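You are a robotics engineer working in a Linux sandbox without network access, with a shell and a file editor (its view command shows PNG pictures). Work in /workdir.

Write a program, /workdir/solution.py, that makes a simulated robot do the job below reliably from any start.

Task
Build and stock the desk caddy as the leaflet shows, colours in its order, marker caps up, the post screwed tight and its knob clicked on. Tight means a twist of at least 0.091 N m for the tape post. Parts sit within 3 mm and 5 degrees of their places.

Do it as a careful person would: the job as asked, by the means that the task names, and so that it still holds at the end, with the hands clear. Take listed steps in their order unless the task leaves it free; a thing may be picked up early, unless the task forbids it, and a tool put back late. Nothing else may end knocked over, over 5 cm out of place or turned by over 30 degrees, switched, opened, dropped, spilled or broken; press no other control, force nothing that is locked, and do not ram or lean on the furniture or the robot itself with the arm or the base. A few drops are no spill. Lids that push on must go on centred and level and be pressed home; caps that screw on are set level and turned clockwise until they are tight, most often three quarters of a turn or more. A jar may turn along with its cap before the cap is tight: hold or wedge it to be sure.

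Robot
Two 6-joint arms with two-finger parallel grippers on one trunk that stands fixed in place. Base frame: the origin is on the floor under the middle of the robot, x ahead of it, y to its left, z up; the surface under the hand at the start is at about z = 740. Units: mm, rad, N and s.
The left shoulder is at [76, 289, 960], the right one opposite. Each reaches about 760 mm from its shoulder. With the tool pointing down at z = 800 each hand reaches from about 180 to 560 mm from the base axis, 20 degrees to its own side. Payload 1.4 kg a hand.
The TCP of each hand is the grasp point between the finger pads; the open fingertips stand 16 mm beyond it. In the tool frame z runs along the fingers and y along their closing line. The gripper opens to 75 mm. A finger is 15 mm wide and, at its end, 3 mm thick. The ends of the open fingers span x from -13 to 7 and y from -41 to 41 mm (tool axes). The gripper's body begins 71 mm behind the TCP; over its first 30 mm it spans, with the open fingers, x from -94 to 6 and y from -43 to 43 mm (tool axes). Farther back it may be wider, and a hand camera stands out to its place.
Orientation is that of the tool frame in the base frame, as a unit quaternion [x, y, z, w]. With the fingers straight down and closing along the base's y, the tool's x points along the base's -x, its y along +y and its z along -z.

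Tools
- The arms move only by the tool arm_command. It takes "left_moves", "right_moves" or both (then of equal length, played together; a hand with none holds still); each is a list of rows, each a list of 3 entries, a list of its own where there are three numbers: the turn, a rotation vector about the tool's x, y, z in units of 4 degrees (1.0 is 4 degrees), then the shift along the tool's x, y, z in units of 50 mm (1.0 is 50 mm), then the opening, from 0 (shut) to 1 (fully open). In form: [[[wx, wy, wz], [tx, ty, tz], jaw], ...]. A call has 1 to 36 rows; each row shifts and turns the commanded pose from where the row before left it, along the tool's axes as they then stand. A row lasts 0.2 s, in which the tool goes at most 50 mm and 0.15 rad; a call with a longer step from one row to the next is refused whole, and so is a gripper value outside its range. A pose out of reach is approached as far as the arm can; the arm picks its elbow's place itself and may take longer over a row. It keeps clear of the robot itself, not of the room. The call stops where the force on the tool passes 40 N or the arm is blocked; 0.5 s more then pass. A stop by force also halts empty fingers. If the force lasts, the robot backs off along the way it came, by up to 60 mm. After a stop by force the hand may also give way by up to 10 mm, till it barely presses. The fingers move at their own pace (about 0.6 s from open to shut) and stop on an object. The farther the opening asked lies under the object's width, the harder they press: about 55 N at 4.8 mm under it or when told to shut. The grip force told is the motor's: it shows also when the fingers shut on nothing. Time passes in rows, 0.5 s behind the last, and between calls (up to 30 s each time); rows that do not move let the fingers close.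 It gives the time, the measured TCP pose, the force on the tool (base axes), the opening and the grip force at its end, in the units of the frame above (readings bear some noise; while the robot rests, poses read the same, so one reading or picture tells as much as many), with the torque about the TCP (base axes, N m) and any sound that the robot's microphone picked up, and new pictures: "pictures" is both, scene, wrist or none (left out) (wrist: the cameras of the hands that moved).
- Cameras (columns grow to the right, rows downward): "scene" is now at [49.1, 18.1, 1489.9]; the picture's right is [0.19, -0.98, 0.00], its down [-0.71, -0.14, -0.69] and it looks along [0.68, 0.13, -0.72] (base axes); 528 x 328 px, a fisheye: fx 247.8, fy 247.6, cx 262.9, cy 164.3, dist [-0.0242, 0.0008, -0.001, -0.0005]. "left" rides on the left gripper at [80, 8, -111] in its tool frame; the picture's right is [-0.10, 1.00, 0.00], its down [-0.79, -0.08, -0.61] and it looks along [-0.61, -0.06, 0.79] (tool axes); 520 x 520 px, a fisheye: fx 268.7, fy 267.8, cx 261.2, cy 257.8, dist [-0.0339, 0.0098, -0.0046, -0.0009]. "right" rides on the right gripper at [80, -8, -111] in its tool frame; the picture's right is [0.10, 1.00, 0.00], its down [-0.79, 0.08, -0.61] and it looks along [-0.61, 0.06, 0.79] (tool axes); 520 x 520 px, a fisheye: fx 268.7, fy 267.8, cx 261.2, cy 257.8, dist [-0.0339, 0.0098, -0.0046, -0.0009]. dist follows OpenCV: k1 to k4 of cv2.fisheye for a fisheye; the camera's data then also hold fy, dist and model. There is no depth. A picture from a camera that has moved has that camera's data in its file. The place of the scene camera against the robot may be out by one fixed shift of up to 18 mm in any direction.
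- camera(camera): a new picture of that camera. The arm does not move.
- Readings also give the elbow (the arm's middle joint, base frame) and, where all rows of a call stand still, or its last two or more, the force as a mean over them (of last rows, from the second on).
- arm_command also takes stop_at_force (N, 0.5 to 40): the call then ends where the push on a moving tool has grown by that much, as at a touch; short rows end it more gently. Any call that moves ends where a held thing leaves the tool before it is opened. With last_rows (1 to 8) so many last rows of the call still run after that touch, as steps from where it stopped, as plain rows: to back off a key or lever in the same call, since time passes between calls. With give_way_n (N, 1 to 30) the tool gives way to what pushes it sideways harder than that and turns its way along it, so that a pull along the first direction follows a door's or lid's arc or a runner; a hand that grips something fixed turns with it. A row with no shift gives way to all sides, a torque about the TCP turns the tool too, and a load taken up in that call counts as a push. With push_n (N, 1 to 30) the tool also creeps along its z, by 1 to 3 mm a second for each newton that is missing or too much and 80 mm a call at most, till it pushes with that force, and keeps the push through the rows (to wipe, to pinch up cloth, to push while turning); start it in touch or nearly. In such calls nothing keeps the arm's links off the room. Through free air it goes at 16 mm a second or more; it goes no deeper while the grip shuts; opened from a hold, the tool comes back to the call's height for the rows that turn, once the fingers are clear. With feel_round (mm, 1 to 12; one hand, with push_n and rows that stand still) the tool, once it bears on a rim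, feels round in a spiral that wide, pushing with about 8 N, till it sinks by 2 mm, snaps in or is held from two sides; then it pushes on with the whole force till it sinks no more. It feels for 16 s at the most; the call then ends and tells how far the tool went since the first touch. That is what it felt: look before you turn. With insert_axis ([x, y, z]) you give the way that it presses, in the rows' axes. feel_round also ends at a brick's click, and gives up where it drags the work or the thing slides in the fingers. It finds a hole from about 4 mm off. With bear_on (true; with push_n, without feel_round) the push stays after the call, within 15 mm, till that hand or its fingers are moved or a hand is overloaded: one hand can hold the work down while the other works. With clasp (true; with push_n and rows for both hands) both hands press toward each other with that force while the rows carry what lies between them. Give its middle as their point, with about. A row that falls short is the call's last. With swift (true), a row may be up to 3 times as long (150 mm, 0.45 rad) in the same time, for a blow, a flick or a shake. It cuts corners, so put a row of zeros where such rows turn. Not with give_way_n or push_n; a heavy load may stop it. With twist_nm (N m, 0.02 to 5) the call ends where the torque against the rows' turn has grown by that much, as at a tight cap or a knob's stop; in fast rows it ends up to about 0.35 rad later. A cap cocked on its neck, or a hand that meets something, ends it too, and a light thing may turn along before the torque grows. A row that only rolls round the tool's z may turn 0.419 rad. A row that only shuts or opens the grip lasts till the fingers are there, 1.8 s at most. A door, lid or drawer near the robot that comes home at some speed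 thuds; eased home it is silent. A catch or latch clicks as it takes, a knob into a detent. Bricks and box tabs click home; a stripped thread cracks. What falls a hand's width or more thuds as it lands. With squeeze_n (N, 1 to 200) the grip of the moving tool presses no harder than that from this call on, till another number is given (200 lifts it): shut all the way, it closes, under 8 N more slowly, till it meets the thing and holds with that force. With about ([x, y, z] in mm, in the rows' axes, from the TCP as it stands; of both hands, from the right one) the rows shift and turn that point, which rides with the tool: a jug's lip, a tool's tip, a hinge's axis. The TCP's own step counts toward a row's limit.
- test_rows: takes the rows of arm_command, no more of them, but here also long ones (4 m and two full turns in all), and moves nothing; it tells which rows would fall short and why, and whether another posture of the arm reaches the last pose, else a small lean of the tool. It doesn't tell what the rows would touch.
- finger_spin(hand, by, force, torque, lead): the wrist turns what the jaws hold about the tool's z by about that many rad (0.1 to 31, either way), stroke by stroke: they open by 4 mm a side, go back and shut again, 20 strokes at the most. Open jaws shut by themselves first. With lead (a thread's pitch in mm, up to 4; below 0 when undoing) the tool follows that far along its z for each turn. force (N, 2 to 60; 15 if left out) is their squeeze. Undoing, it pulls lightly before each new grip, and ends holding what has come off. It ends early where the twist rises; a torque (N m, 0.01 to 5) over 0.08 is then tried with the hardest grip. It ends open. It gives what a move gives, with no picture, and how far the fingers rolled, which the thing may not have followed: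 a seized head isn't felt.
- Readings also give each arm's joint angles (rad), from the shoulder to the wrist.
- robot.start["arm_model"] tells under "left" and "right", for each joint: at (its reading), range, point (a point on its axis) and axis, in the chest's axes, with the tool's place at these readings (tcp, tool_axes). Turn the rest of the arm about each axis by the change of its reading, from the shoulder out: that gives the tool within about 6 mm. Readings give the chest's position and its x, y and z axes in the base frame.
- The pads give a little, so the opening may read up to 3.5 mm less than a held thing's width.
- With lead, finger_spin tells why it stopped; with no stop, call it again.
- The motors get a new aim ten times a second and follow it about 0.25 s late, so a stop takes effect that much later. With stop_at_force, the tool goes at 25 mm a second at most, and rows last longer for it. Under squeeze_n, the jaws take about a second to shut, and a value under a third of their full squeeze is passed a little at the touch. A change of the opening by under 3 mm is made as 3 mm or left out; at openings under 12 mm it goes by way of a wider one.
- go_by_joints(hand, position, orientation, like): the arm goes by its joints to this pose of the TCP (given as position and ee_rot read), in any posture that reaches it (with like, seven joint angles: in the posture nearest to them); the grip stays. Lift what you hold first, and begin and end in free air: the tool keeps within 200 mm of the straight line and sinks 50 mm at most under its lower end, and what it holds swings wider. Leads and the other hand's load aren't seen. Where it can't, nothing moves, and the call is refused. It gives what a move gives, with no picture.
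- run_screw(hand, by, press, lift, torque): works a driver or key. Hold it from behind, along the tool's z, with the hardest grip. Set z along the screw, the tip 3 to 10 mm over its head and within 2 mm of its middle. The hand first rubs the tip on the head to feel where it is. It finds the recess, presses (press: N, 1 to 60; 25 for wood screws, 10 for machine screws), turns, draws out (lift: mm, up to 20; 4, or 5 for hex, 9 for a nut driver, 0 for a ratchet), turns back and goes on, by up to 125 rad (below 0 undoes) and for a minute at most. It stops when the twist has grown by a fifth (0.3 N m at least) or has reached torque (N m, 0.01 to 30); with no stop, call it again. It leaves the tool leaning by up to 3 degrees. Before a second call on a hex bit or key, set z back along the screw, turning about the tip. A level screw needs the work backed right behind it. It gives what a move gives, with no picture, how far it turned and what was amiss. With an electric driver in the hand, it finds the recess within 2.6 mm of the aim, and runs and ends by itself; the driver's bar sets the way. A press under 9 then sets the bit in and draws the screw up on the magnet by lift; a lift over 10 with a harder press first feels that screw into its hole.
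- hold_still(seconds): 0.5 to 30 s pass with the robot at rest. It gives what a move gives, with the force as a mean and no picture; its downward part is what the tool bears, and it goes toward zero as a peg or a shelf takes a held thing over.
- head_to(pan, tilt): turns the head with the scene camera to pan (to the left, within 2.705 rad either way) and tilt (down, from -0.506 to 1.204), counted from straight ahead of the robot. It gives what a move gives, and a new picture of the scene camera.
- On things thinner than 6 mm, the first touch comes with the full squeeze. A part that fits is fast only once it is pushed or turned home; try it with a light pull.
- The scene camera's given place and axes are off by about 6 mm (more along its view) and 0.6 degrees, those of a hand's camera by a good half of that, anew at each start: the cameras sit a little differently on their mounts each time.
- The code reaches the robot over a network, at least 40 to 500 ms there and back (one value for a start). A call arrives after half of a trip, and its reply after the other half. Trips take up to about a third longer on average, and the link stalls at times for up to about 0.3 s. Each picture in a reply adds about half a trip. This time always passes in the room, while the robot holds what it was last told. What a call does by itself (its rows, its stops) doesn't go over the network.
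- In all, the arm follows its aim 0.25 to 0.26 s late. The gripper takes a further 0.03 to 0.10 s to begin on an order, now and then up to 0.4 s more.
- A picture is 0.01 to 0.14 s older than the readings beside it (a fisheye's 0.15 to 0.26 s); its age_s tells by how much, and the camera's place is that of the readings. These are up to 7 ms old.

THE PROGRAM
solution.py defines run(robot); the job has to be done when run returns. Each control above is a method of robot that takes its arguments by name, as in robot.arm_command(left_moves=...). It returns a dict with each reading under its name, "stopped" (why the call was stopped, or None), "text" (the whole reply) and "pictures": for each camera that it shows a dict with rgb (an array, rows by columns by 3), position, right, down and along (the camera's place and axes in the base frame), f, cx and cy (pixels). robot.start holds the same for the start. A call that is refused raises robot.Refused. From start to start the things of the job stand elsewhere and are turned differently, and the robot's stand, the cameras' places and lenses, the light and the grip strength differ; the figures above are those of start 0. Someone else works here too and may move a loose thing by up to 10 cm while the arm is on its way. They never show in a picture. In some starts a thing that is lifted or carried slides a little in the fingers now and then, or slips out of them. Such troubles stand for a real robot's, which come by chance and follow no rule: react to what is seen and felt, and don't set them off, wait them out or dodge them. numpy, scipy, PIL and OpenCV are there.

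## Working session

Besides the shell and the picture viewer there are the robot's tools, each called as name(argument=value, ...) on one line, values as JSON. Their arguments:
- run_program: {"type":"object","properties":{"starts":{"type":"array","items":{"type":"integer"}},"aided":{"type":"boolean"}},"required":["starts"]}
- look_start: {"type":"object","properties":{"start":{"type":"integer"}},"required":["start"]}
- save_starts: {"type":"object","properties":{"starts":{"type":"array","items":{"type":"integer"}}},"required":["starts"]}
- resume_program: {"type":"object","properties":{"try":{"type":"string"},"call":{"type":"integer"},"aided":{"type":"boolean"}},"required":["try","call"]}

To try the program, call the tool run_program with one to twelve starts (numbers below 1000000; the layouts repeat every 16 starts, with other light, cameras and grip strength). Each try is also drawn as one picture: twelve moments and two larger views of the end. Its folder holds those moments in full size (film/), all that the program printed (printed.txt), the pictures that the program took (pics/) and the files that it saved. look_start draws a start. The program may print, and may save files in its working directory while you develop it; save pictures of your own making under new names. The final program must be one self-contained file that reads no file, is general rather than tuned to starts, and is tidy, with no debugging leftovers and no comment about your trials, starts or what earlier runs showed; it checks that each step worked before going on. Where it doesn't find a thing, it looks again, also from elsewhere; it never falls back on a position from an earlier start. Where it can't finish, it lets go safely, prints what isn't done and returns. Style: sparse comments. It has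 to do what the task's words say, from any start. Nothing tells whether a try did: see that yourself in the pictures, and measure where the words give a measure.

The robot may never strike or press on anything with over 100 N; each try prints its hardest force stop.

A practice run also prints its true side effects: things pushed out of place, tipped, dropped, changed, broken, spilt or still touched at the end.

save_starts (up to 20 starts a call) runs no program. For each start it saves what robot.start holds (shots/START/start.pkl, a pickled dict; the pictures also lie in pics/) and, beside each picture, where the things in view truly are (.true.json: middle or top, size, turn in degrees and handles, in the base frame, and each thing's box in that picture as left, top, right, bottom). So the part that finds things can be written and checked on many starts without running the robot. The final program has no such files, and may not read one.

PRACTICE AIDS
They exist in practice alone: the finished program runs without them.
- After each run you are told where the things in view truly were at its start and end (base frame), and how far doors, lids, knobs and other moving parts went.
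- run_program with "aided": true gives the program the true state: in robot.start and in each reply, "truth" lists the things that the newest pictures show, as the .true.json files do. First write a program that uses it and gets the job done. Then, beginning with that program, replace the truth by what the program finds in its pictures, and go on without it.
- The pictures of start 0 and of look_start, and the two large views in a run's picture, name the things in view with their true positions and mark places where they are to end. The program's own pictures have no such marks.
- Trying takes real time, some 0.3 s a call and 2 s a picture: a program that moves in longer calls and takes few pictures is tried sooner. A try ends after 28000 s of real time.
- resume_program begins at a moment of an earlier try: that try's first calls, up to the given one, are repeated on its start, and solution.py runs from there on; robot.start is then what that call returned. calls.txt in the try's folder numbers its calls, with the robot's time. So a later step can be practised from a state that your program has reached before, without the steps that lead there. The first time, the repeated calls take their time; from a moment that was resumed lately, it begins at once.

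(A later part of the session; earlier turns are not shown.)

```bash
cd /workdir/dev; cat src/l_job.py src/j_lookout.py
```

```text
# ---------------------------------------------------------------- the job

PLATE_X, PLATE_Z = GROOVE_X + (SLOTS[2] + SLOTS[3]) / 2, GROOVE_FLOOR + WALL_TOP - 6.3
POST_Z, THREAD = BASE_TOP - POST_FOOT, 4.3
Step = namedtuple("Step", "kind colour site insert slide", defaults=[0.0])
ATTEMPTS, FELT_HOME = 9, ("long wall", "knob")


class Job(Handler):
    def __init__(self, robot):
        super().__init__(robot)
        self.steps, self.placed, self.attempt = [], {}, 0
        self.screwed, self.home = 0.0, set()

    def run(self):
        try:
            self.prepare()
            checkpoint(self, 0)  #D
            self.build()
        except (Trouble, self.robot.Refused) as trouble:
            print("Giving up:", trouble)
        self.stand_clear()
        undone = [" ".join(filter(None, step[1::-1])) for i, step in enumerate(self.steps) if i not in self.placed]
        print("Not done: " + (", ".join(undone) or "everything") if undone or not self.steps else "The caddy is built and stocked.")

    def prepare(self):
        if self.steps: return  #D
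        self.steps = self.list_steps(self.insist(self.read_leaflet, self.insist(self.survey)))

    def build(self):
        for _ in range(3):
            for i in range(len(self.steps)):
                if i not in self.placed:
                    self.insist(self.take_step, i)
                    checkpoint(self, i + 1)  #D
            self.insist(self.check_caddy)
            if len(self.placed) == len(self.steps):
                return

    def insist(self, task, *arguments):
        for self.attempt in range(ATTEMPTS):
            try:
                if self.attempt:
                    self.recover()
                return task(*arguments)
            except Trouble as trouble:
                note("TROUBLE", trouble)  #D
                if self.attempt == ATTEMPTS - 1:
                    raise

    def stand_clear(self):
        def clear(arm):
            self.recover()
            if arm.held:
                self.let_go(arm, self.attempt < 2)
            self.step_aside(arm)
        for arm in self.arms:
            try:
                self.insist(clear, arm)
            except (Trouble, self.robot.Refused) as trouble:
                print(f"The {arm.name} hand is not clear:", trouble)

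    def take_step(self, i):
        step = self.steps[i]
        things = [thing for thing in self.things(step.kind, step.colour) if thing not in self.placed.values()]
        if not any(arm.held for arm in self.arms):
            self.keep_track()
        for thing in [self.base] + [t.root() for t in things] + things:
            if not thing.known:
                self.find_again(thing, [step.site] * (thing in things))
        there = [thing for thing in things if thing.parent is self.base and step.site.holds(thing, 7 if step.kind == "post" else 3 + LEEWAY.get(step.kind, 0))]
        thing = there[0] if there and (step.kind not in FELT_HOME or there[0] in self.home) else self.install(step, things)
        if step.kind == "post":
            self.screw_tight(thing)
        self.placed[i] = thing

    def install(self, step, things):
        arm, site = self.fetch(things, step.site.raised(step.slide), afresh=self.attempt % 3 == 2)
        thing = arm.held
        self.home.discard(thing)
        step.insert(arm, site)
        self.home.add(thing)
        site = site.raised(-step.slide)
        self.release(arm, site)
        if not site.holds(thing, 3 + LEEWAY.get(thing.kind, 0)):
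            raise Trouble(f"the {thing} does not sit right")
        return thing

    def check_caddy(self):
        """Looks at the caddy from several sides; what no view bears out counts as not placed."""
        doubts = {}
        for arm, tool in self.views(self.base.centre() + 40 * Z, 3):
            self.travel(arm, tool)
            self.sight(arm, self.base, loose(3, 0, 0, 2))
            for i, thing in self.placed.items():
                if thing.match and thing.match.share > 0.3:
                    doubts[i] = doubts.get(i, True) and not thing.match.fits
            note("final", *[f"{thing.kind[:4]}:{thing.match.edges:.2f}/{thing.match.share:.1f}" for thing in self.placed.values() if thing.match])  #D
        note("doubts", [str(self.placed[i]) for i in doubts if doubts[i]])  #D
        for i in doubts:
            if doubts[i]:
                self.placed.pop(i).known = False
        note("errors", *[np.array(self.steps[i].site.error(thing)) for i, thing in self.placed.items()])  #D

    def corner_first(self, arm, site):
        """Sets one corner of a long wall into its groove, slides it to the end and lets the rest follow."""
        end = -np.sign(apply(inverse(arm.held.local), arm.camera.local[:3, 3])[0])
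        depth, corner = site.top, 93.5 * end * X

        def cornered(inward, aside, height, tilt):
            return shifted(turned(np.eye(4), end * tilt * DEG * Y, corner), (-end * inward, aside, height))
        self.approach(arm, site, cornered(5, 0, depth + OVER, 3.5))
        # The camera sees the wall edge-on and tells its height poorly, so the corner feels for the base beside the groove.
        aside = -9 * np.sign(site.local[1, 3])
        self.guide(arm, site, [cornered(5, aside * t, depth + OVER, 3.5) for t in (0.4, 0.8, 1)]
                   + [cornered(5, aside, depth + height, 3.5) for height in np.linspace(OVER, -7, 10)])
        error = (apply(site.offset(arm.held), corner) - corner)[2] - depth
        note("  touch", error, arm.force)  #D
        arm.held.local = shifted(arm.held.local, -error * arm.pose()[2, :3])
        self.guide(arm, site, [cornered(5, aside * t, depth + height, 3.5) for t, height in ((1, 0), (1, 3), (0.6, 3), (0.3, 3), (0.1, 3), (0, 2.5))])
        self.enter(arm, site, depth, "y", cornered(5, 0, 0, 3.5), corner)
        self.guide(arm, site, [cornered(inward, 0, -0.5, 3.5) for inward in np.linspace(4, -3.5, 7)]
                   + [cornered(-3.5 + 2.5 * t, 0.8 * np.sin(8 * np.pi * t), -3 * t, 3.5 * (1 - t)) for t in np.linspace(0, 1, 25)])
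        self.report(arm, site, "level")  #D
        if site.offset(arm.held)[2, 3] > 2:
            raise Trouble("the long wall is not down in its groove")
        self.check_seat(arm, site)

    def straight_in(self, arm, site):
        self.lower(arm, site)
        self.check_seat(arm, site)

    def let_slide(self, arm, site):
        """For a roll whose seat lies too deep for the fingers: it slides the last bit down the post."""
        self.lower(arm, site, 2)

    def click_on(self, arm, site):
        self.sounds = ""
        self.lower(arm, site, -2)
        q = arm.angles()
        for newtons in range(6, 48, 4):
            pressed = self.follow(arm, [q, q], False, newtons)
            self.report(arm, site, f"press {newtons}")  #D
            if "snap" in self.sounds or "click" in self.sounds:
                return
            if not pressed:
                break
        raise Trouble("the knob has not clicked")

    def stroke(self, arm, post, grasp, tools, piece, newtons, limit):
        """Grips the post, turns it till the twist passes a limit, lets go and turns back; gives the twists on the way."""
        foot, twists = post.pose()[:3, 3], []
        self.sync(arm)
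        self.settle(arm, shifted(tools[0], foot))
        self.shut_on(arm, post, grasp)
        foot = np.append(foot[:2], (arm.pose() @ inverse(grasp.tool))[2, 3])
        self.trace(arm, shifted(tools[[0, 0]], foot), False, newtons)
        for i in range(1, len(tools), piece):
            self.trace(arm, shifted(tools[i:i + piece], foot), False, newtons)
            twists.append(arm.torque[2])
            aside = (apply(arm.pose(), PAD) - foot) * (1, 1, 0)
            if twists[-1] > limit or norm(aside) > 6:
                break
        note("  twists", np.array(twists) * 100, "aside", aside, "force", arm.force)  #D
        self.screwed -= rotvec(tools[:i + piece][-1, :3, :3] @ tools[0, :3, :3].T)[2]
        self.relax(arm)
        self.set_jaw(arm, grasp.opening)
        self.trace(arm, shifted(tools[:i + piece][::-1], foot + aside))
        post.loosen(loose(0.1, 0.7, 0.1, 0))
        self.base.loosen(loose(0, 0, 0, 5), foot)
        self.sight(arm, self.base, loose(3, 0, 0, 1))
        return twists

    def screw_tight(self, post):
        """Turns the post till two strokes running meet a firm twist. Pressing down keeps the base from turning along."""
        arm, grasp, tools = best_arc(self.arms, post)
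        note("arc", arm.name, "lean", np.degrees(np.arccos(-grasp.tool[2, 2])), len(tools))  #D
        arm.jaw = grasp.opening
        self.travel(arm, shifted(tools[0], post.pose()[:3, 3] + 32 * Z))
        self.sight(arm, self.base, loose(2, 0, 0, 1))
        free, firm = [0.08] * 3, 0
        for _ in range(60):
            limit = np.median(free) + 0.22
            before = yaw_of(self.base.pose())  #D
            twists = self.stroke(arm, post, grasp, tools, *((1, 15) if self.screwed > 600 * DEG else (3, 4)), limit)
            note("  post", post.local[:3, 3], "base", self.base.pose()[:3, 3], "dragged", wrap(before - yaw_of(self.base.pose())) / DEG, "screwed", self.screwed / DEG)  #D
            free += twists[:-3]
            firm = firm + 1 if twists[-1] > limit and (not firm or len(twists) < 4) else 0
            if firm == 2 and self.screwed > 270 * DEG:
                return self.line(arm, shifted(arm.pose(), 40 * Z), 8)
            if firm == 2:
                while self.screwed > -90 * DEG:
                    self.stroke(arm, post, grasp, tools[::-1], len(tools), 2, np.inf)
                self.screwed = 0.0
                raise Trouble("the post was cocked")
        raise Trouble("the post does not get tight")

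    def list_steps(self, order):
        def at(x, y, z, *entries, yaw=0.0):
            return Site(self.base, flat(x, y, z, yaw), entries)
        far_first = sorted((GROOVE_Y, -GROOVE_Y), key=lambda y: -apply(self.base.pose(), y * Y)[0])
        steps = [Step("long wall", None, at(GROOVE_X, y, GROOVE_FLOOR, (BASE_TOP - GROOVE_FLOOR, "y")), self.corner_first) for y in far_first]
        steps += [Step("cross wall", None, at(GROOVE_X + x, 0, BASE_TOP, (50.8, "x"), (25.6, "y"), yaw=np.pi / 2), self.straight_in) for x in SLOTS]
        steps.append(Step("plate", None, at(PLATE_X, 0, PLATE_Z, (21.3, "x"), (6.3, "y")), self.straight_in))
        steps.append(Step("post", None, at(STUD_X, 0, POST_Z + THREAD, (10, "xy")), self.straight_in))
        for i, colour in enumerate(order["roll"]):
            z = BASE_TOP + i * ROLL_HEIGHT
            steps.append(Step("roll", colour, at(STUD_X, 0, z, (POST_Z + POST_LENGTH - z, "xy")), *[(self.straight_in,), (self.let_slide, ROLL_HEIGHT)][i == 0]))
        steps.append(Step("knob", None, at(STUD_X, 0, POST_Z + POST_LENGTH, (10.5, "xy")), self.click_on))
        steps += [Step("memo", colour, at(GROOVE_X + (a + b) / 2, 0, BASE_TOP, (65.8, "x"), (50.8, "y")), self.straight_in) for colour, a, b in zip(order["memo"], SLOTS, SLOTS[1:])]
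        return steps + [Step("marker", colour, at(PLATE_X + x, 0, BASE_TOP, (60.5, "xy")), self.straight_in) for colour, x in zip(order["marker"], HOLES)]
# ---------------------------------------------------------------- keeping track of things

SURVEY = (((340, 430, 960), 10, 0, 0), ((470, 400, 960), -15, 22, 10), ((440, 170, 990), 15, 20, -10), ((330, 170, 950), -35, 0, 0))
LANDMARKS = ("leaflet", "base", "long rack", "cross rack", "marker rack", "plate")
LOOKOUTS = grid((300, 520), (-420, -140, 140, 420), [TABLE])
IN_RACK = loose(0.5, 0.1, 0.5, 0.3)
RACKS = {
    "long wall": ("long rack", "teal", grid([0], LONG_RACK, [RACK_FLOOR]), (11.3, "y")),
    "cross wall": ("cross rack", "cream", grid([0], CROSS_RACK, [RACK_FLOOR]), (11.0, "xy")),
    "marker": ("marker rack", PALETTES["marker"], grid(MARKER_RACK, [0], [RACK_FLOOR]), (30.3, "xy")),
}


class Site(namedtuple("Site", "parent local entries", defaults=[()])):
    """A place for a thing, on another or on the table. Its entries are the heights over it at which the thing
    has to find its way in, each with the directions in which the fit is close."""

    @property
    def top(self):
        return self.entries[0][0] if self.entries else 0.0

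    def pose(self):
        return self.local if self.parent is None else self.parent.pose() @ self.local

    def axes(self):
        return (np.eye(4) if self.parent is None else self.parent.pose()) @ frame(self.local[:3, 3])

    def off_by(self, offsets):
        """The poses of a thing that is off this place by some motions, given in upright axes."""
        return self.axes() @ offsets @ frame(R=self.local[:3, :3])

    def offset(self, thing):
        return inverse(self.axes()) @ thing.pose() @ frame(R=self.local[:3, :3].T)

    def raised(self, height):
        return Site(self.parent, shifted(self.local, height * Z), [(entry - height, way) for entry, way in self.entries])

    def turned(self, symmetry):
        return self._replace(local=self.local @ symmetry)

    def error(self, thing):
        """How far a thing is from here, in mm and degrees."""
        offsets = inverse(self.pose() @ SYMMETRIES[thing.kind]) @ thing.pose()
        offset = offsets[np.argmax(offsets[:, 0, 0])]
        tilt = angle_between(offset[:3, 2], Z) if len(offsets) > 2 else norm(rotvec(offset[:3, :3]))
        return norm(apply(offset, thing.shape.centre) - thing.shape.centre), tilt / DEG

    def holds(self, thing, mm=3.0, degrees=5.0):
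        return thing.known and np.all(np.less(self.error(thing), (mm, degrees)))


def seen(thing):
    """Whether the last picture shows a thing beyond doubt. Shade hides colours, but a groove has the edges of a wall."""
    match = thing.match
    if (match is None or match.share < 0.2) and any(seen(part) and part.match.count > 40 for part in thing.family()[1:]):
        return True
    return match is not None and match.fits and (match.colour > 0.08 or match.edges > 0.6 and thing.kind != "long wall")


class Lookout(Rig):
    def __init__(self, robot):
        super().__init__(robot)
        add, self.berths = self.world.add, {}
        for kind, colour in (("leaflet", "white"), ("base", "wood"), ("plate", "wood"), ("post", "wood"), ("knob", "teal"),
                             *[("memo", PALETTES["memo"])] * 2, *[("roll", PALETTES["roll"] + ("grey",))] * 4):
            add(kind, colour)
        for kind, (rack, colour, places, entry) in RACKS.items():
            rack = add(rack, "grey")
            self.berths[kind] = [Site(rack, frame(place) @ turn, [entry]) for place in places for turn in SPINS[::12 if kind == "long wall" else 24]]
            for place in places:
                add(kind, colour, rack, frame(place), IN_RACK)
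        self.base, rack = self.things("base")[0], self.things("long rack")[0]
        self.berths["cross wall"] += [Site(rack, frame(place), [(11.3, "y")]) for place in grid((-50, 50), LONG_RACK, [RACK_FLOOR])]

    def things(self, kind, colour=None):
        return [thing for thing in self.world.things if thing.kind == kind and colour in (None, thing.colour)]

    def look(self, arm=None):
        picture = super().look(arm)
        for thing in self.world.things:
            if thing.parent is None and thing.match and thing.match.share > 0.7:
                thing.misses = 0 if thing.match.fits or thing.match.colour > 0.3 else thing.misses + 1
                if thing.misses: note("    miss", thing, thing.match, thing.misses, "far", norm(thing.centre() - picture.eye))  #D
        return picture

    def survey(self):
        """Finds all things; gives the pictures taken."""
        for arm in self.arms:
            self.step_aside(arm)
        pictures = [self.look()]
        self.find_missing(pictures, LANDMARKS)
        self.world.look(pictures[0])
        self.mind_wall()
        for arm in self.arms:
            for view, arm.jaw in zip(SURVEY, (FULL_OPENING, 35, 35, FULL_OPENING)):
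                self.travel(arm, tool_pose(arm.side, *view))
                pictures.append(self.look(arm))
            self.step_aside(arm)
        if not self.find_missing(pictures, USUAL_RESTS):
            pictures += [picture for point in LOOKOUTS for picture in self.inspect(point, 1)]
            if not self.find_missing(pictures, USUAL_RESTS):
                raise Trouble("not found: " + ", ".join(thing.kind for thing in self.world.things if not thing.known))
        self.mind_wall()
        for wall in self.things("long wall"):
            self.read_slots(wall, pictures)
        search = Search(self.world, pictures)
        for kind, colours in PALETTES.items():
            search.name_colours(self.things(kind), colours)
        return pictures

    def mind_wall(self):
        """The leaflet's stand backs on the wall of the room."""
        leaflet = self.things("leaflet")[0]
        self.world.back_wall = leaflet.pose()[0, 3] + LEAFLET_DEPTH if leaflet.known else WORK_AREA[1][0] - 150

    def read_slots(self, wall, pictures):
        if not Search(self.world, pictures).face_right(wall):
            Search(self.world, pictures + self.inspect(wall.centre(), 4)).face_right(wall)

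    def find_missing(self, pictures, kinds):
        search = Search(self.world, pictures)
        for kind in sorted(kinds, key=(LANDMARKS + ("memo", "knob", "post", "roll")).index):
            if not all(thing.known for thing in self.things(kind)):
                search.find(self.things(kind))
                note("find", kind, np.array(search.last) * 100)  #D
        return all(thing.known for thing in self.world.things)

    def read_leaflet(self, pictures):
        """The order of the colours of each kind."""
        leaflet = self.things("leaflet")[0]
        for _ in range(3):
            search = Search(self.world, pictures)
            readings = {kind: search.read_order(leaflet, DRAWN[kind], colours) for kind, colours in PALETTES.items()}
            note("leaflet", readings)  #D
            if min(clearness for _, clearness in readings.values()) > 0.1:
                return {kind: order for kind, (order, _) in readings.items()}
            pictures = pictures + self.inspect(apply(leaflet.pose() @ LEAFLET_PLANE, (20, 90, 0)))
        raise Trouble("the leaflet can't be read")

    def keep_track(self):
        """Follows up loose things that no longer show where they were."""
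        self.look()
        for thing in self.world.present():
            if thing.parent is None and thing.misses >= 2:
                thing.loosen(loose(4, 0, 0, 3))
                self.inspect(thing.centre(), 1)
                note("check", thing, thing.match)  #D
                if not seen(thing):
                    try:
                        self.find_again(thing)
                    except Trouble:
                        thing.known, thing.misses = True, -1000

    def views(self, point, count):
        """Free hands, and poses in which their cameras see a place from different sides."""
        turns = np.array([tool_pose(1, (0, 0, 0), yaw, lean) for yaw in range(-180, 180, 20) for lean in (0, 20, 40)])
        options = []
        for arm in self.arms:
            if not arm.held:
                eye = arm.camera.local[:3, 3]
                tools = np.concatenate([shifted(turns, point - turns[:, :3, :3] @ (eye + far * unit((-0.3, 0, 0.95)))) for far in (270, 340)])
                eases, qs = ease(arm, tools)
                use = np.flatnonzero((eases > 0.1) & (tools[:, 2, 3] > TABLE + 140))
                gaps = Obstacles(arm, other_arm=False).gaps(qs[use], hand_solids(FULL_OPENING)) if len(use) else []
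                options += [(eases[i] - norm(apply(tools[i], eye) - point) / 150, arm, tools[i], unit(apply(tools[i], eye) - point))
                            for i, gap in zip(use, gaps) if gap > 20]
        chosen = []
        for _ in range(count if options else 0):
            chosen.append(max(options, key=lambda o: o[0] + 3 * min((norm(o[3] - c[3]) for c in chosen), default=0)))
        return sorted([view[1:3] for view in chosen], key=lambda view: view[0].side)

    def inspect(self, point, count=3):
        pictures = []
        for arm, tool in self.views(point, count):
            arm.jaw = FULL_OPENING
            self.travel(arm, tool)
            pictures.append(self.look(arm))
        return pictures

    def find_again(self, thing, sites=()):
        """Looks for a thing that is not where it was: first near there, then all over the table."""
        last = np.append(thing.centre()[:2], TABLE + 20)
        stuck = [site.raised(height).pose() for site in sites for height in np.arange(site.top, 0, -10)]
        stuck += [shifted(thing.pose(), (TABLE + height - thing.lowest()) * Z) for height in range(0, 81, 8)]
        sites = [*sites, *self.berths.get(thing.kind, [])]
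        pictures, thing.known = [], False
        for points, area in (([last], (last[:2] - 150, last[:2] + 150)), (LOOKOUTS, WORK_AREA)):
            for point in points:
                pictures += self.inspect(point, 3 if len(points) == 1 else 1)
            for arm in self.arms:
                self.step_aside(arm)
            pictures.append(self.look())
            search = Search(self.world, pictures)
            search.find_fallen(thing, area, [site.pose() for site in sites if site.parent.known], stuck)
            note("find again", thing, np.array(search.last), thing.known and thing.pose()[:3])  #D
            if thing.known:
                if thing.kind == "long wall":
                    self.read_slots(thing, pictures)
                for site in sites:
                    if site.holds(thing):
                        thing.put(site.parent, site.local, loose(1, 1.5, 1.5, 1.5))
                return
        raise Trouble(f"the {thing} is nowhere to be seen")
```

```bash
cd /workdir/dev; cat src/c_kin.py src/f_arm.py; grep -n -A45 "^\[64[0-9]\]" ../runs/040_start74/log.txt | cut -c1-200 | tail -60
```

```text
# ---------------------------------------------------------------- arm geometry

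DOWN = np.diag([-1.0, 1.0, -1.0])
JOINT_LOW = np.array([-2.583, -1.536, 0.035, -1.536, 0.035, -2.059])
JOINT_HIGH = np.array([3.019, 2.059, 3.054, 1.536, 3.107, 2.059])
UPPER_ARM, FOREARM, WRIST_LINK, HAND = 264.0, np.array([-60.0, 0, 245]), 74.0, np.array([44.0, 0, 166.3])
FULL_STRETCH = UPPER_ARM + norm(FOREARM)


def spin(axis, angles):
    """Rotations about a base axis (0, 1 or 2), for any number of angles."""
    R = np.zeros(np.shape(angles) + (3, 3))
    i, j = (axis + 1) % 3, (axis + 2) % 3
    R[..., axis, axis] = 1
    R[..., i, i] = R[..., j, j] = np.cos(angles)
    R[..., j, i] = np.sin(angles)
    R[..., i, j] = -R[..., j, i]
    return R


def shoulder(side):
    return np.array([60.0, 300.0 * side, 960.0])


def linkage(side, q):
    """The tool's pose, and a point and the direction of each joint's axis; side is 1 on the left, -1 on the right."""
    R1 = spin(2, -side * q[..., 0])
    R2 = R1 @ spin(1, q[..., 1])
    R3 = R2 @ spin(1, q[..., 2])
    R4 = R3 @ spin(1, q[..., 3])
    R5 = R4 @ spin(0, -side * q[..., 4])
    R = R5 @ spin(1, q[..., 5]) @ spin(0, side * np.pi / 2)
    steps = [0 * R1[..., 0] + shoulder(side), 20 * R1[..., 0], UPPER_ARM * R2[..., 2], R3 @ FOREARM, WRIST_LINK * R4[..., 2]]
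    points = np.cumsum(np.stack(steps + [0 * steps[0]], -2), -2)
    axes = np.stack([-side * R1[..., 2], R1[..., 1], R1[..., 1], R1[..., 1], -side * R4[..., 0], R5[..., 1]], -2)
    T = np.zeros(R.shape[:-2] + (4, 4))
    T[..., :3, :3], T[..., :3, 3], T[..., 3, 3] = R, points[..., 5, :] + R @ HAND, 1
    return T, points, axes


def joints_for(side, T):
    """The joint angles for a pose of the tool, and how much farther the arm could stretch."""
    R = T[..., :3, :3]
    x, y, z = np.moveaxis(T[..., :3, 3] - R @ HAND - shoulder(side), -1, 0)
    heading = np.arctan2(y, x)
    M = spin(2, -heading) @ R
    pitch = np.arctan2(M[..., 0, 2], M[..., 2, 2]) % (2 * np.pi)
    q5 = np.arccos(np.clip(-side * M[..., 1, 2], -1, 1))
    N = spin(0, side * q5) @ spin(1, -pitch) @ M @ spin(0, -side * np.pi / 2)
    out, up = np.hypot(x, y) - 20 - WRIST_LINK * np.sin(pitch), z - WRIST_LINK * np.cos(pitch)
    span, fore = np.hypot(out, up), norm(FOREARM)
    bend = np.arccos(np.clip((span ** 2 - UPPER_ARM ** 2 - fore ** 2) / (2 * UPPER_ARM * fore), -1, 1))
    q2 = np.arctan2(out, up) - np.arctan2(fore * np.sin(bend), UPPER_ARM + fore * np.cos(bend))
    q3 = bend + np.arctan2(-FOREARM[0], FOREARM[2])
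    q = np.stack([-side * heading, q2, q3, pitch - q2 - q3, q5, np.arctan2(N[..., 0, 2], N[..., 0, 0])], -1)
    return q, FULL_STRETCH - span


def joint_loads(side, q):
    """Rough torques of the arm's own weight, in N m."""
    T, P, axes = linkage(side, q)
    centres = [(P[..., 1, :] + P[..., 2, :]) / 2, (P[..., 2, :] + P[..., 3, :]) / 2, (P[..., 3, :] + P[..., 4, :]) / 2,
               P[..., 4, :], P[..., 4, :] + T[..., :3, :3] @ (5, 0, 70)]
    levers = axes[..., 1:2] * X - axes[..., :1] * Y
    return sum(0.00981 * mass * ((centre[..., None, :] - P) * levers).sum(-1) * (np.arange(6) < i + 2)
               for i, (centre, mass) in enumerate(zip(centres, (1.3, 1.0, 0.45, 0.4, 0.7))))
# ---------------------------------------------------------------- the arms

FRICTION_BAND = np.array([4.6, 14.5, 8, 5.3, 7.2, 7.4]) * 1e-3
STIFFNESS = np.array([80.0, 80, 80, 40, 15, 15])
OFFSETS, FLEX, PLAY, STAND, WANDER = (slice(6 * i, 6 * i + 6) for i in range(5))
WANDER_SPREAD = np.array([0.08, 0.05, 0.05, 0.1, 0.08, 0.08]) * DEG
BALL_RADIUS = 48.0
BALL = Solid(BALL_RADIUS * unit(grid(*[(-1, 0, 1)] * 3)))


def read_pose(reply, name):
    return frame(reply[name + "_position"], Rotation.from_quat(reply[name + "_ee_rot"]).as_matrix())


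def camera_pose(data):
    u, _, vt = np.linalg.svd(np.array([data["right"], data["down"], data["along"]], float).T)
    return frame(data["position"], u @ vt)


class Arm:
    """Where a hand truly is: its joint readings, corrected by errors that the pictures reveal."""

    def __init__(self, world, name, start):
        self.world, self.name, self.side = world, name, 1 if name == "left" else -1
        self.errors = np.zeros(30)
        self.errors[FLEX] = np.array([0, 0.04, 0.04, 0.5, 0.9, 0]) * DEG
        self.errors[PLAY] = np.array([-0.16, -0.04, 0, 0, -0.04, -0.05]) * DEG
        self.at = world.enrol(self, np.r_[np.array([1, 1, 1, 2.5, 2, 2.5, 0, 0.06, 0.08, 0.25, 0.6, 0.5]) * DEG,
                                          np.full(6, 0.03 * DEG), loose(9, 9, 0.5, 0.01), WANDER_SPREAD])
        self.lag, self.push, self.trim, self.band = np.zeros(6), np.zeros(6), np.zeros(6), FRICTION_BAND
        self.command, self.jaw, self.held, self.grasp, self.berth = read_pose(start, name), FULL_OPENING, None, None, 2.0
        self.q = self.aim = joints_for(self.side, self.command)[0]
        mount = inverse(read_pose(start, name)) @ camera_pose(start["pictures"][name])
        self.camera = Body(world, "camera", None, self, mount, loose(2.8, 2.8, 0.35, 0.35))
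        self.fingers = [Body(world, kind, None, self, np.eye(4)) for kind in ("left finger", "right finger")]
        self.palm = Body(world, "palm", None, self, np.eye(4))
        self.read(start)
        world.arms.append(self)

    def read(self, reply):
        q = joints_for(self.side, read_pose(reply, self.name))[0]
        self.lag = np.clip(self.lag + (q - self.q) / 0.003, -1, 1)
        self.unsettle(np.exp(-np.maximum(np.abs(q - self.q) - 0.001, 0) / 0.02))
        self.q, self.width = q, reply[self.name + "_gripper_width"]
        self.force, self.torque = np.array(reply[self.name + "_force"]), np.array(reply[self.name + "_wrist_torque"])
        self.grip = reply[self.name + "_grip_force"]  #D
        for finger, sign in zip(self.fingers, (-1, 1)):
            finger.local = frame(sign * self.width / 2 * Y)
        self.cached = None

    def unsettle(self, kept, more=1.0):
        at = slice(self.at.start + WANDER.start, self.at.stop)
        self.errors[WANDER] *= kept
        self.world.forget(at, kept * np.ones(6), more * WANDER_SPREAD * np.sqrt(1 - kept ** 2))
        self.cached = None

    def nudge(self, d):
        self.errors += d
        self.cached = None

    def stand(self):
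        return frame(shoulder(self.side)) @ motion(self.errors[STAND]) @ frame(-shoulder(self.side))

    def bias(self, q):
        return self.errors[OFFSETS] + self.errors[FLEX] * joint_loads(self.side, q)

    def true_pose(self, q):
        return self.stand() @ linkage(self.side, q + self.bias(q))[0]

    def joints_to(self, T):
        """The angles at which the tool truly has this pose, and the stretch left."""
        q, spare = joints_for(self.side, inverse(self.stand()) @ T)
        return q - self.bias(q - self.bias(q)), spare

    def state(self):
        if self.cached is None:
            loads = joint_loads(self.side, self.q)
            T, points, axes = linkage(self.side, self.angles() + self.bias(self.q))
            stand = self.stand()
            points, axes = apply(stand, points), axes @ stand[:3, :3].T
            J = np.r_[np.cross(points, axes).T, axes.T]
            self.cached = stand @ T, np.c_[J, J * loads, J * self.lag, adjoint(frame(shoulder(self.side))), J]
        return self.cached

    def pose(self):
        return self.state()[0]

    def jacobian(self):
        J = np.zeros((6, len(self.world.covariance)))
        J[:, self.at] = self.state()[1]
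        return J

    def balls(self, q):
        """The centres of balls that cover the links between the shoulder and the hand."""
        _, P, axes = linkage(self.side, q + self.bias(q))
        elbow, wrist, hand = P[..., 2, :], P[..., 3, :], P[..., 4, :]
        bend = elbow + FOREARM[0] * spin(2, -self.side * q[..., 0]) @ spin(1, q[..., 1] + q[..., 2]) @ X
        centres = [P[..., 1, :] + t * (elbow - P[..., 1, :]) for t in (0.4, 0.6, 0.8, 1)] + [wrist, hand]
        centres += [wrist + t * (bend - wrist) for t in (0.2, 0.4, 0.6, 0.8, 1)] + [hand + 58 * self.side * axes[..., 4, :]]
        return apply(self.stand(), np.stack(centres, -2))

    def solids(self):
        """The convex bodies of the whole arm, each with its owner and pose."""
        hand = [(body, solid, body.pose()) for body in self.fingers + [self.palm] for solid in body.shape.solids]
        return hand + [(self, BALL, frame(centre)) for centre in self.balls(self.q)]

    def blockers(self, picture):
        if picture.camera is self.camera:
            return [entry + (1.5,) for entry in self.solids() if entry[0] is not self and entry[1] not in CAMERA_SOLIDS]
        return [entry + (4.0,) for entry in self.solids()]

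    def angles(self):
        """The readings, corrected by the joints' present play."""
        return self.q + self.errors[PLAY] * self.lag + self.errors[WANDER]

    def lead(self, qs, newtons=0.0):
        """The poses to command so that the joints go through these angles in spite of play and friction, pressing down if held up."""
        poses, last = [], self.angles()
        for q in qs:
            self.push = np.where(np.abs(q - last) > 0.0007, np.sign(q - last), 0.6 * self.push)
            self.aim, last = q - self.errors[PLAY] * np.where(np.abs(self.push) == 1, self.push, self.lag) - self.errors[WANDER], q
            T, points, axes = linkage(self.side, q)
            strain = newtons * np.cross(axes, points - T[:3, 3])[:, 2] / 1000 / STIFFNESS
            poses.append(linkage(self.side, np.clip(self.aim + self.band * self.push + self.trim + strain, JOINT_LOW, JOINT_HIGH))[0])
        return poses

    def learn(self):
        """Adapts the allowance for friction to where a free move has ended."""
        with open("learn.pkl", "ab") as f: pickle.dump((LOG["calls"], self.side, self.aim, self.q, self.push, self.band, self.trim), f)  #D
        miss = np.clip(self.aim - self.q, -0.01, 0.01) * (np.abs(self.push) == 1)
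        self.band = np.clip(self.band + 0.04 * miss * self.push, 0.5 * FRICTION_BAND, 2 * FRICTION_BAND)
        self.trim += 0.04 * miss

    def rows(self, poses):
        """The rows that take the command through these poses."""
        rows = []
        for T in poses:
            start, step = self.command, twist(inverse(self.command) @ T)
            count = int(max(norm(step[:3]) / 49, norm(step[3:]) / 0.147)) + 1
            for k in range(count):
                following = blend(start, T, (k + 1) / count)
                step, self.command = twist(inverse(self.command) @ following), following
                rows.append([(step[3:] / (4 * DEG)).tolist(), (step[:3] / 50).tolist(), self.jaw / FULL_OPENING])
        return rows
349:[640]   entry 10.50 (-0.7 -1.1 11.7) (2.8 0.4 5.9)
350:[641]   entry 10.50 (-0.6 -2.6 11.4) (-0.5 -0.7 4.5)
351:[642]   entry 10.50 (1.5 -0.2 3.6) (4.0 -0.7 3.1)
352:[643]   down (0.6 -0.2 3.3 -0.5 -0.0 -0.4) force (-3.9 1.9 1.5)
353:[644]   press 6 (1.3 -0.0 2.6 -0.3 -0.1 -0.7) force (-1.2 0.1 5.8)
354:[645]   press 10 (1.1 0.3 1.8 -0.5 -0.1 -0.6) force (1.6 0.7 8.6)
355:[646]   press 14 (1.6 0.4 1.1 -0.4 -0.1 -0.5) force (-0.2 -0.1 11.8)
356:[647]   press 18 (1.5 0.7 0.7 -0.3 -0.3 -0.5) force (1.9 -0.4 14.9)
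357:[648] ODD {'heard': 'snap'}
358:[648]   press 22 (2.4 1.0 -0.9 -0.2 -0.5 -0.4) force (-2.1 0.9 18.4)
359-[652]   sight knob <e0.73 c0.20 s0.95 n124>
360-[652]   released (-0.4 -0.3 1.0 1.2 0.4 -0.0)
361-[652] === checkpoint 13
362-[653] plan yellow memo right 1.15 lean 0.00 (0.0 0.0 75.0) None 
363-[659]   sight yellow memo <e0.34 c0.47 s1.00 n126 NO>
364-[659] TROUBLE the yellow memo is not where it was
365-[664] SHORT (178.7 -91.3 204.6 -124.1 186.0 66.1)
366-[664] TROUBLE the right hand was stopped on its way
367-[669] SHORT (179.1 -65.7 249.6 -183.7 185.7 66.3)
368-[669] TROUBLE the right hand was stopped on its way
369-[674] SHORT (178.7 -60.0 280.7 -213.7 183.2 68.4)
370-[674] TROUBLE the right hand was stopped on its way
371-[679] SHORT (179.0 -59.0 287.6 -225.4 183.4 69.7)
372-[679] TROUBLE the right hand was stopped on its way
373-[684] SHORT (179.1 -57.6 289.2 -228.2 183.4 70.0)
374-[684] TROUBLE the right hand was stopped on its way
375-[689] SHORT (178.1 -58.4 292.8 -235.5 181.6 69.9)
376-[689] TROUBLE the right hand was stopped on its way
377-[692] SHORT (-933.8 -237.6 541.1 -377.3 -1152.9 -2669.0)
378-[692] TROUBLE the right hand was stopped on its way
379-[697] SHORT (-914.4 -236.0 546.5 -349.8 -1114.9 -2626.1)
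380-[697] TROUBLE the right hand was stopped on its way
```

```bash
cd /workdir/runs/040_start74; ls | head -30; tail -30 log.txt | cut -c1-220; awk 'NR>=652 && NR<=668' calls.txt | cut -c1-260; cat printed.txt | cut -c1-200 | tail; cd ../040_start90; grep -A32 "checkpoint 13" log.txt | cut -c1-200
```

```text
calls.txt
ck_0033.pkl
ck_0059.pkl
ck_0085.pkl
ck_0112.pkl
ck_0138.pkl
ck_0164.pkl
ck_0190.pkl
ck_0219.pkl
ck_0516.pkl
ck_0541.pkl
ck_0568.pkl
ck_0595.pkl
ck_0621.pkl
ck_0652.pkl
film
film.png
learn.pkl
log.txt
ov
pics
printed.txt
solution.py
stiff.pkl
[642]   entry 10.50 (1.5 -0.2 3.6) (4.0 -0.7 3.1)
[643]   down (0.6 -0.2 3.3 -0.5 -0.0 -0.4) force (-3.9 1.9 1.5)
[644]   press 6 (1.3 -0.0 2.6 -0.3 -0.1 -0.7) force (-1.2 0.1 5.8)
[645]   press 10 (1.1 0.3 1.8 -0.5 -0.1 -0.6) force (1.6 0.7 8.6)
[646]   press 14 (1.6 0.4 1.1 -0.4 -0.1 -0.5) force (-0.2 -0.1 11.8)
[647]   press 18 (1.5 0.7 0.7 -0.3 -0.3 -0.5) force (1.9 -0.4 14.9)
[648] ODD {'heard': 'snap'}
[648]   press 22 (2.4 1.0 -0.9 -0.2 -0.5 -0.4) force (-2.1 0.9 18.4)
[652]   sight knob <e0.73 c0.20 s0.95 n124>
[652]   released (-0.4 -0.3 1.0 1.2 0.4 -0.0)
[652] === checkpoint 13
[653] plan yellow memo right 1.15 lean 0.00 (0.0 0.0 75.0) None 
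[659]   sight yellow memo <e0.34 c0.47 s1.00 n126 NO>
[659] TROUBLE the yellow memo is not where it was
[664] SHORT (178.7 -91.3 204.6 -124.1 186.0 66.1)
[664] TROUBLE the right hand was stopped on its way
[669] SHORT (179.1 -65.7 249.6 -183.7 185.7 66.3)
[669] TROUBLE the right hand was stopped on its way
[674] SHORT (178.7 -60.0 280.7 -213.7 183.2 68.4)
[674] TROUBLE the right hand was stopped on its way
[679] SHORT (179.0 -59.0 287.6 -225.4 183.4 69.7)
[679] TROUBLE the right hand was stopped on its way
[684] SHORT (179.1 -57.6 289.2 -228.2 183.4 70.0)
[684] TROUBLE the right hand was stopped on its way
[689] SHORT (178.1 -58.4 292.8 -235.5 181.6 69.9)
[689] TROUBLE the right hand was stopped on its way
[692] SHORT (-933.8 -237.6 541.1 -377.3 -1152.9 -2669.0)
[692] TROUBLE the right hand was stopped on its way
[697] SHORT (-914.4 -236.0 546.5 -349.8 -1114.9 -2626.1)
[697] TROUBLE the right hand was stopped on its way
652 1155.4 s arm_command
653 1155.7 s camera
654 1156.8 s go_by_joints
655 1162.0 s arm_command
656 1162.7 s go_by_joints
657 1170.5 s arm_command
658 1171.9 s arm_command
659 1172.6 s arm_command
660 1173.6 s arm_command
661 1175.2 s arm_command
662 1175.2 s camera
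663 1176.1 s go_by_joints
664 1178.8 s arm_command
665 1179.5 s arm_command
666 1181.1 s arm_command
667 1181.1 s camera
668 1182.3 s go_by_joints
Giving up: the right hand was stopped on its way
Not done: yellow memo, pink memo, red marker, blue marker, green marker
[657] === checkpoint 13
[658] plan yellow memo right 1.11 lean 0.00 (0.0 0.0 75.0) None 
[664]   sight yellow memo <e0.23 c0.47 s1.00 n126 NO>
[664] TROUBLE the yellow memo is not where it was
[669] SHORT (166.0 -74.7 131.9 -64.3 183.3 56.4)
[669] TROUBLE the right hand was stopped on its way
[674] SHORT (164.4 -54.2 178.0 -121.5 174.3 48.9)
[674] TROUBLE the right hand was stopped on its way
[691] find again yellow memo (0.3) (1.0 0.1 0.0 194.4 -0.1 1.0 0.0 104.5 0.0 0.0 1.0 740.0)
[691] plan yellow memo left 2.16 lean 20.00 (2.4 0.0 74.6) (270.0 -160.0 740.0) 
[694]   sight yellow memo <e0.96 c0.93 s1.00 n126>
[696]   sight yellow memo <e0.97 c0.93 s1.00 n126>
[697]    settle (-2.1 0.4 -0.7)
[698]    settle (-0.7 -0.6 0.9)
[698]   at grasp (1.0 -0.7 -0.6 0.1 -0.1 0.0)
[699]   width 41.70 grip 12.70
[701]   held <e0.94 c0.92 s0.89 n112> width 41.70 (0.5 -0.1 0.9 -0.1 0.9 -0.0)
[704]   approach <e0.98 c0.93 s0.90 n113> (1.8 3.1 12.9 0.6 -0.2 0.1) grip (0.5 -0.0 1.1 -0.1 0.7 0.1)
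[706]   approach <e0.98 c0.92 s0.90 n113> (0.7 2.5 -3.0 0.5 0.1 0.0) grip (0.4 -0.1 1.1 -0.2 0.9 0.1)
[707]   ready (0.5 -0.3 -2.2 0.2 -0.2 0.1)
[708]   down (2.0 -1.8 -1.3 -0.3 -0.4 0.0) force (1.1 -0.4 2.3)
[712]   sight yellow memo <e0.97 c0.93 s1.00 n126>
[712]   released (0.2 -2.1 -0.0 0.0 0.1 0.2)
[712] plan yellow memo right 1.54 lean 10.00 (-1.2 0.0 74.9) None 
[717]   sight yellow memo <e0.87 c0.94 s1.00 n126>
[719]   sight yellow memo <e0.96 c0.95 s1.00 n126>
[720]    settle (-0.3 -0.2 -0.9)
[720]   at grasp (0.5 0.1 0.8 -0.1 -0.0 -0.1)
[721]   width 41.70 grip 12.60
[723]   held <e0.96 c0.94 s0.83 n104> width 41.70 (-1.0 -0.0 -1.8 0.1 -0.9 -0.0)
[726]   sight base <e0.92 c0.36 s0.30 n201>
[726]   approach <e0.97 c0.76 s0.75 n95> (-1.2 0.3 13.8 0.0 0.5 0.2) grip (-1.1 0.0 -2.5 0.2 -0.4 -0.1)
[728]   sight base <e0.94 c0.27 s0.29 n193>
```

```bash
cd /workdir/dev; cat lib.py | head -150
```

```text
import sys,glob,pickle,time,os
sys.path.insert(0,'/workdir/dev')
for _f in sorted(glob.glob('/workdir/dev/src/*.py')): exec(compile(open(_f).read(),_f,'exec'))
from PIL import Image
np.set_printoptions(precision=2,suppress=True,linewidth=200)
def save(im,path): Image.fromarray(np.clip(np.asarray(im),0,255).astype(np.uint8)).save(path)
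def tile(ims,n):
    ims=list(ims); h=max(i.shape[0] for i in ims); w=max(i.shape[1] for i in ims)
    ims=[np.pad(i,((0,h-i.shape[0]),(0,w-i.shape[1]),(0,0))) for i in ims]
    while len(ims)%n: ims.append(ims[0]*0)
    return np.vstack([np.hstack(ims[i:i+n]) for i in range(0,len(ims),n)])
def survey_log(s): return pickle.load(open(glob.glob(f'/workdir/runs/01[01]_start{s}')[0]+'/log.pkl','rb'))
def draw(world,pic,bodies=None,k=2,gam=0.7,box=None,col=(255,0,0)):
    im=cv2.resize((255*(pic.rgb/255.)**gam).astype(np.uint8),None,fx=k,fy=k,interpolation=cv2.INTER_CUBIC)
    if bodies is None:
        bodies=world.present()+[f for a in world.arms if a.camera is pic.camera for f in a.fingers]
    for o in (world.outlines(pic,bodies) if bodies else []):
        for u in (o.uv+.5)*k-.5: cv2.circle(im,(int(round(u[0])),int(round(u[1]))),1 if k>3 else 0,col,-1)
    if box is not None: im=im[max(0,int(box[1]*k)):int(box[3]*k),max(0,int(box[0]*k)):int(box[2]*k)]
    return np.ascontiguousarray(np.rot90(im,2)) if pic.rgb.shape[0]==520 else im
def yaw_of(T): return np.arctan2(T[1,0],T[0,0])
def truth_of(r):
    T={}
    for t in r.get('truth',[]): T.setdefault(t['name'],[]).append(t)
    return T
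def tpose(ts,z=740):
    c=np.mean([t['centre'] for t in ts],0); return flat(c[0],c[1],z,ts[0]['yaw']*DEG)
# ---- dev harness
LOG={'f':None,'n':0,'calls':0}
def note(*a):
    if LOG['f']: print('[%d]'%LOG['calls'],*[fmt(x) for x in a],file=LOG['f'],flush=True)
def fmt(x):
    if isinstance(x,Match): return '<e%.2f c%.2f s%.2f n%d%s>'%(x.edges,x.colour,x.share,x.count,'' if x.fits else ' NO')
    if isinstance(x,(float,np.floating)): return '%.2f'%x
    if isinstance(x,np.ndarray): return '('+' '.join('%.1f'%v for v in x.ravel())+')'
    return x
WATCH=set()
def record(job,tool,r):
    with open('stiff.pkl','ab') as f:
        for a in job.arms: pickle.dump((LOG['calls'],tool,a.side,joints_for(a.side,a.command)[0],joints_for(a.side,read_pose(r,a.name))[0],r[a.name+'_force'],r[a.name+'_wrist_torque'],r.get(a.name+'_mean force'),r['stopped']),f)
def odd(tool,r):
    new=[k for k in r if not k.startswith(('left','right','chest','head')) and k not in('stopped','text','clock','pictures','truth')]
    if new: note('ODD',{k:r[k] for k in new})
    for t in r.get('truth',[]):
        if t['name'] in WATCH: note('TRUTH',t)
    if r['stopped']: note('STOPPED',r['stopped'])
def snap(job,pic):
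    if LOG['f']:
        ok,png=cv2.imencode('.png',pic.rgb)
        d=dict(f=pic.focus[0],fy=pic.focus[1],cx=pic.middle[0],cy=pic.middle[1],dist=pic.distortion)
        pickle.dump((job.world,pic.camera,d,png),open('ov/%04d.pkl'%LOG['calls'],'wb'))
def unsnap(run,call,start='*'):
    w,cam,d,png=pickle.load(open(glob.glob(f'/workdir/runs/{run:03d}_start{start}/ov/{call:04d}.pkl')[0],'rb'))
    d['rgb']=cv2.imdecode(png,1); return w,Picture(d,cam)
def show(job,pic):
    if LOG['f']:
        cv2.imwrite('ov/%04d.jpg'%LOG['calls'],draw(job.world,pic,k=2)[...,::-1],[cv2.IMWRITE_JPEG_QUALITY,92])
class Counted:
    def __init__(s,robot): s.r=robot; s.start=robot.start; s.Refused=robot.Refused; s.last=robot.start
    def __getattr__(s,n):
        def f(**k):
            LOG['calls']+=1; s.last=getattr(s.r,n)(**k); return s.last
        return f
def checkpoint(job,tag):
    r,job.robot=job.robot,None; pickle.dump((LOG['calls'],tag,job),open('ck_%04d.pkl'%LOG['calls'],'wb')); job.robot=r; note('=== checkpoint',tag)
def begin(robot,ck=None):
    LOG['f']=open('log.txt','w'); LOG['calls']=0; os.makedirs('ov',exist_ok=True); robot=Counted(robot)
    if ck is None: return Job(robot),0
    LOG['calls'],tag,job=pickle.load(open(ck,'rb')); job.robot=robot; return job,tag

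ROLL_COLOURS,MEMO_COLOURS,MARKER_COLOURS=(PALETTES[k] for k in('roll','memo','marker'))

# ---- practice-only faults
import traceback
class Faulty(Job):
    drops={}; moves={}
    def now(s): return min(i for i in range(99) if i not in s.placed)
    def follow(s,arm,qs,free=True,newtons=0.0):
        if arm.held and traceback.extract_stack()[-2].name=='travel' and s.now() in s.drops:
            k=max(2,int(len(qs)*s.drops.pop(s.now()))); super().follow(arm,qs[:k]); note('TROUBLE (injected drop)',arm.held,arm.held.centre())
            arm.jaw=min(75,arm.width+25); s.play(arm,arm.rows([arm.command]*3),squeeze_n=200); arm.jaw=0; s.play(arm,arm.rows([arm.command]*5),squeeze_n=20); qs=qs[k:]
        return super().follow(arm,qs,free,newtons)
    def shove(s,t):
        rng=np.random.default_rng(s.now()); O=Obstacles(s.arms[0],t.family(),other_arm=False)
        for _ in range(300):
            d=rng.uniform(25,90)*rot(Z,rng.uniform(0,7))@X; T=shifted(turned(t.local,rng.normal()*0.2*Z,t.centre()),d)
            if O.tree.query(apply(T,t.shape.skin))[0].min()>12 and 230<T[0,3]<620: t.local=T; note('TROUBLE (injected move)',t,d); return
    def fetch(s,things,site,afresh):
        m=s.moves.pop(s.now(),None)
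        if m: s.shove(s.base if m=='base' else things[0].root())
        return super().fetch(things,site,afresh)
def start_number(): return int(os.getcwd().split('start')[-1])
def faulty(job,drops={},moves={}):
    job.__class__=Faulty; job.drops=dict(drops); job.moves=dict(moves); return job
```

View /workdir/runs/040_start74/film.png

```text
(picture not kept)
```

View /workdir/runs/040_start74/ov/0659.jpg

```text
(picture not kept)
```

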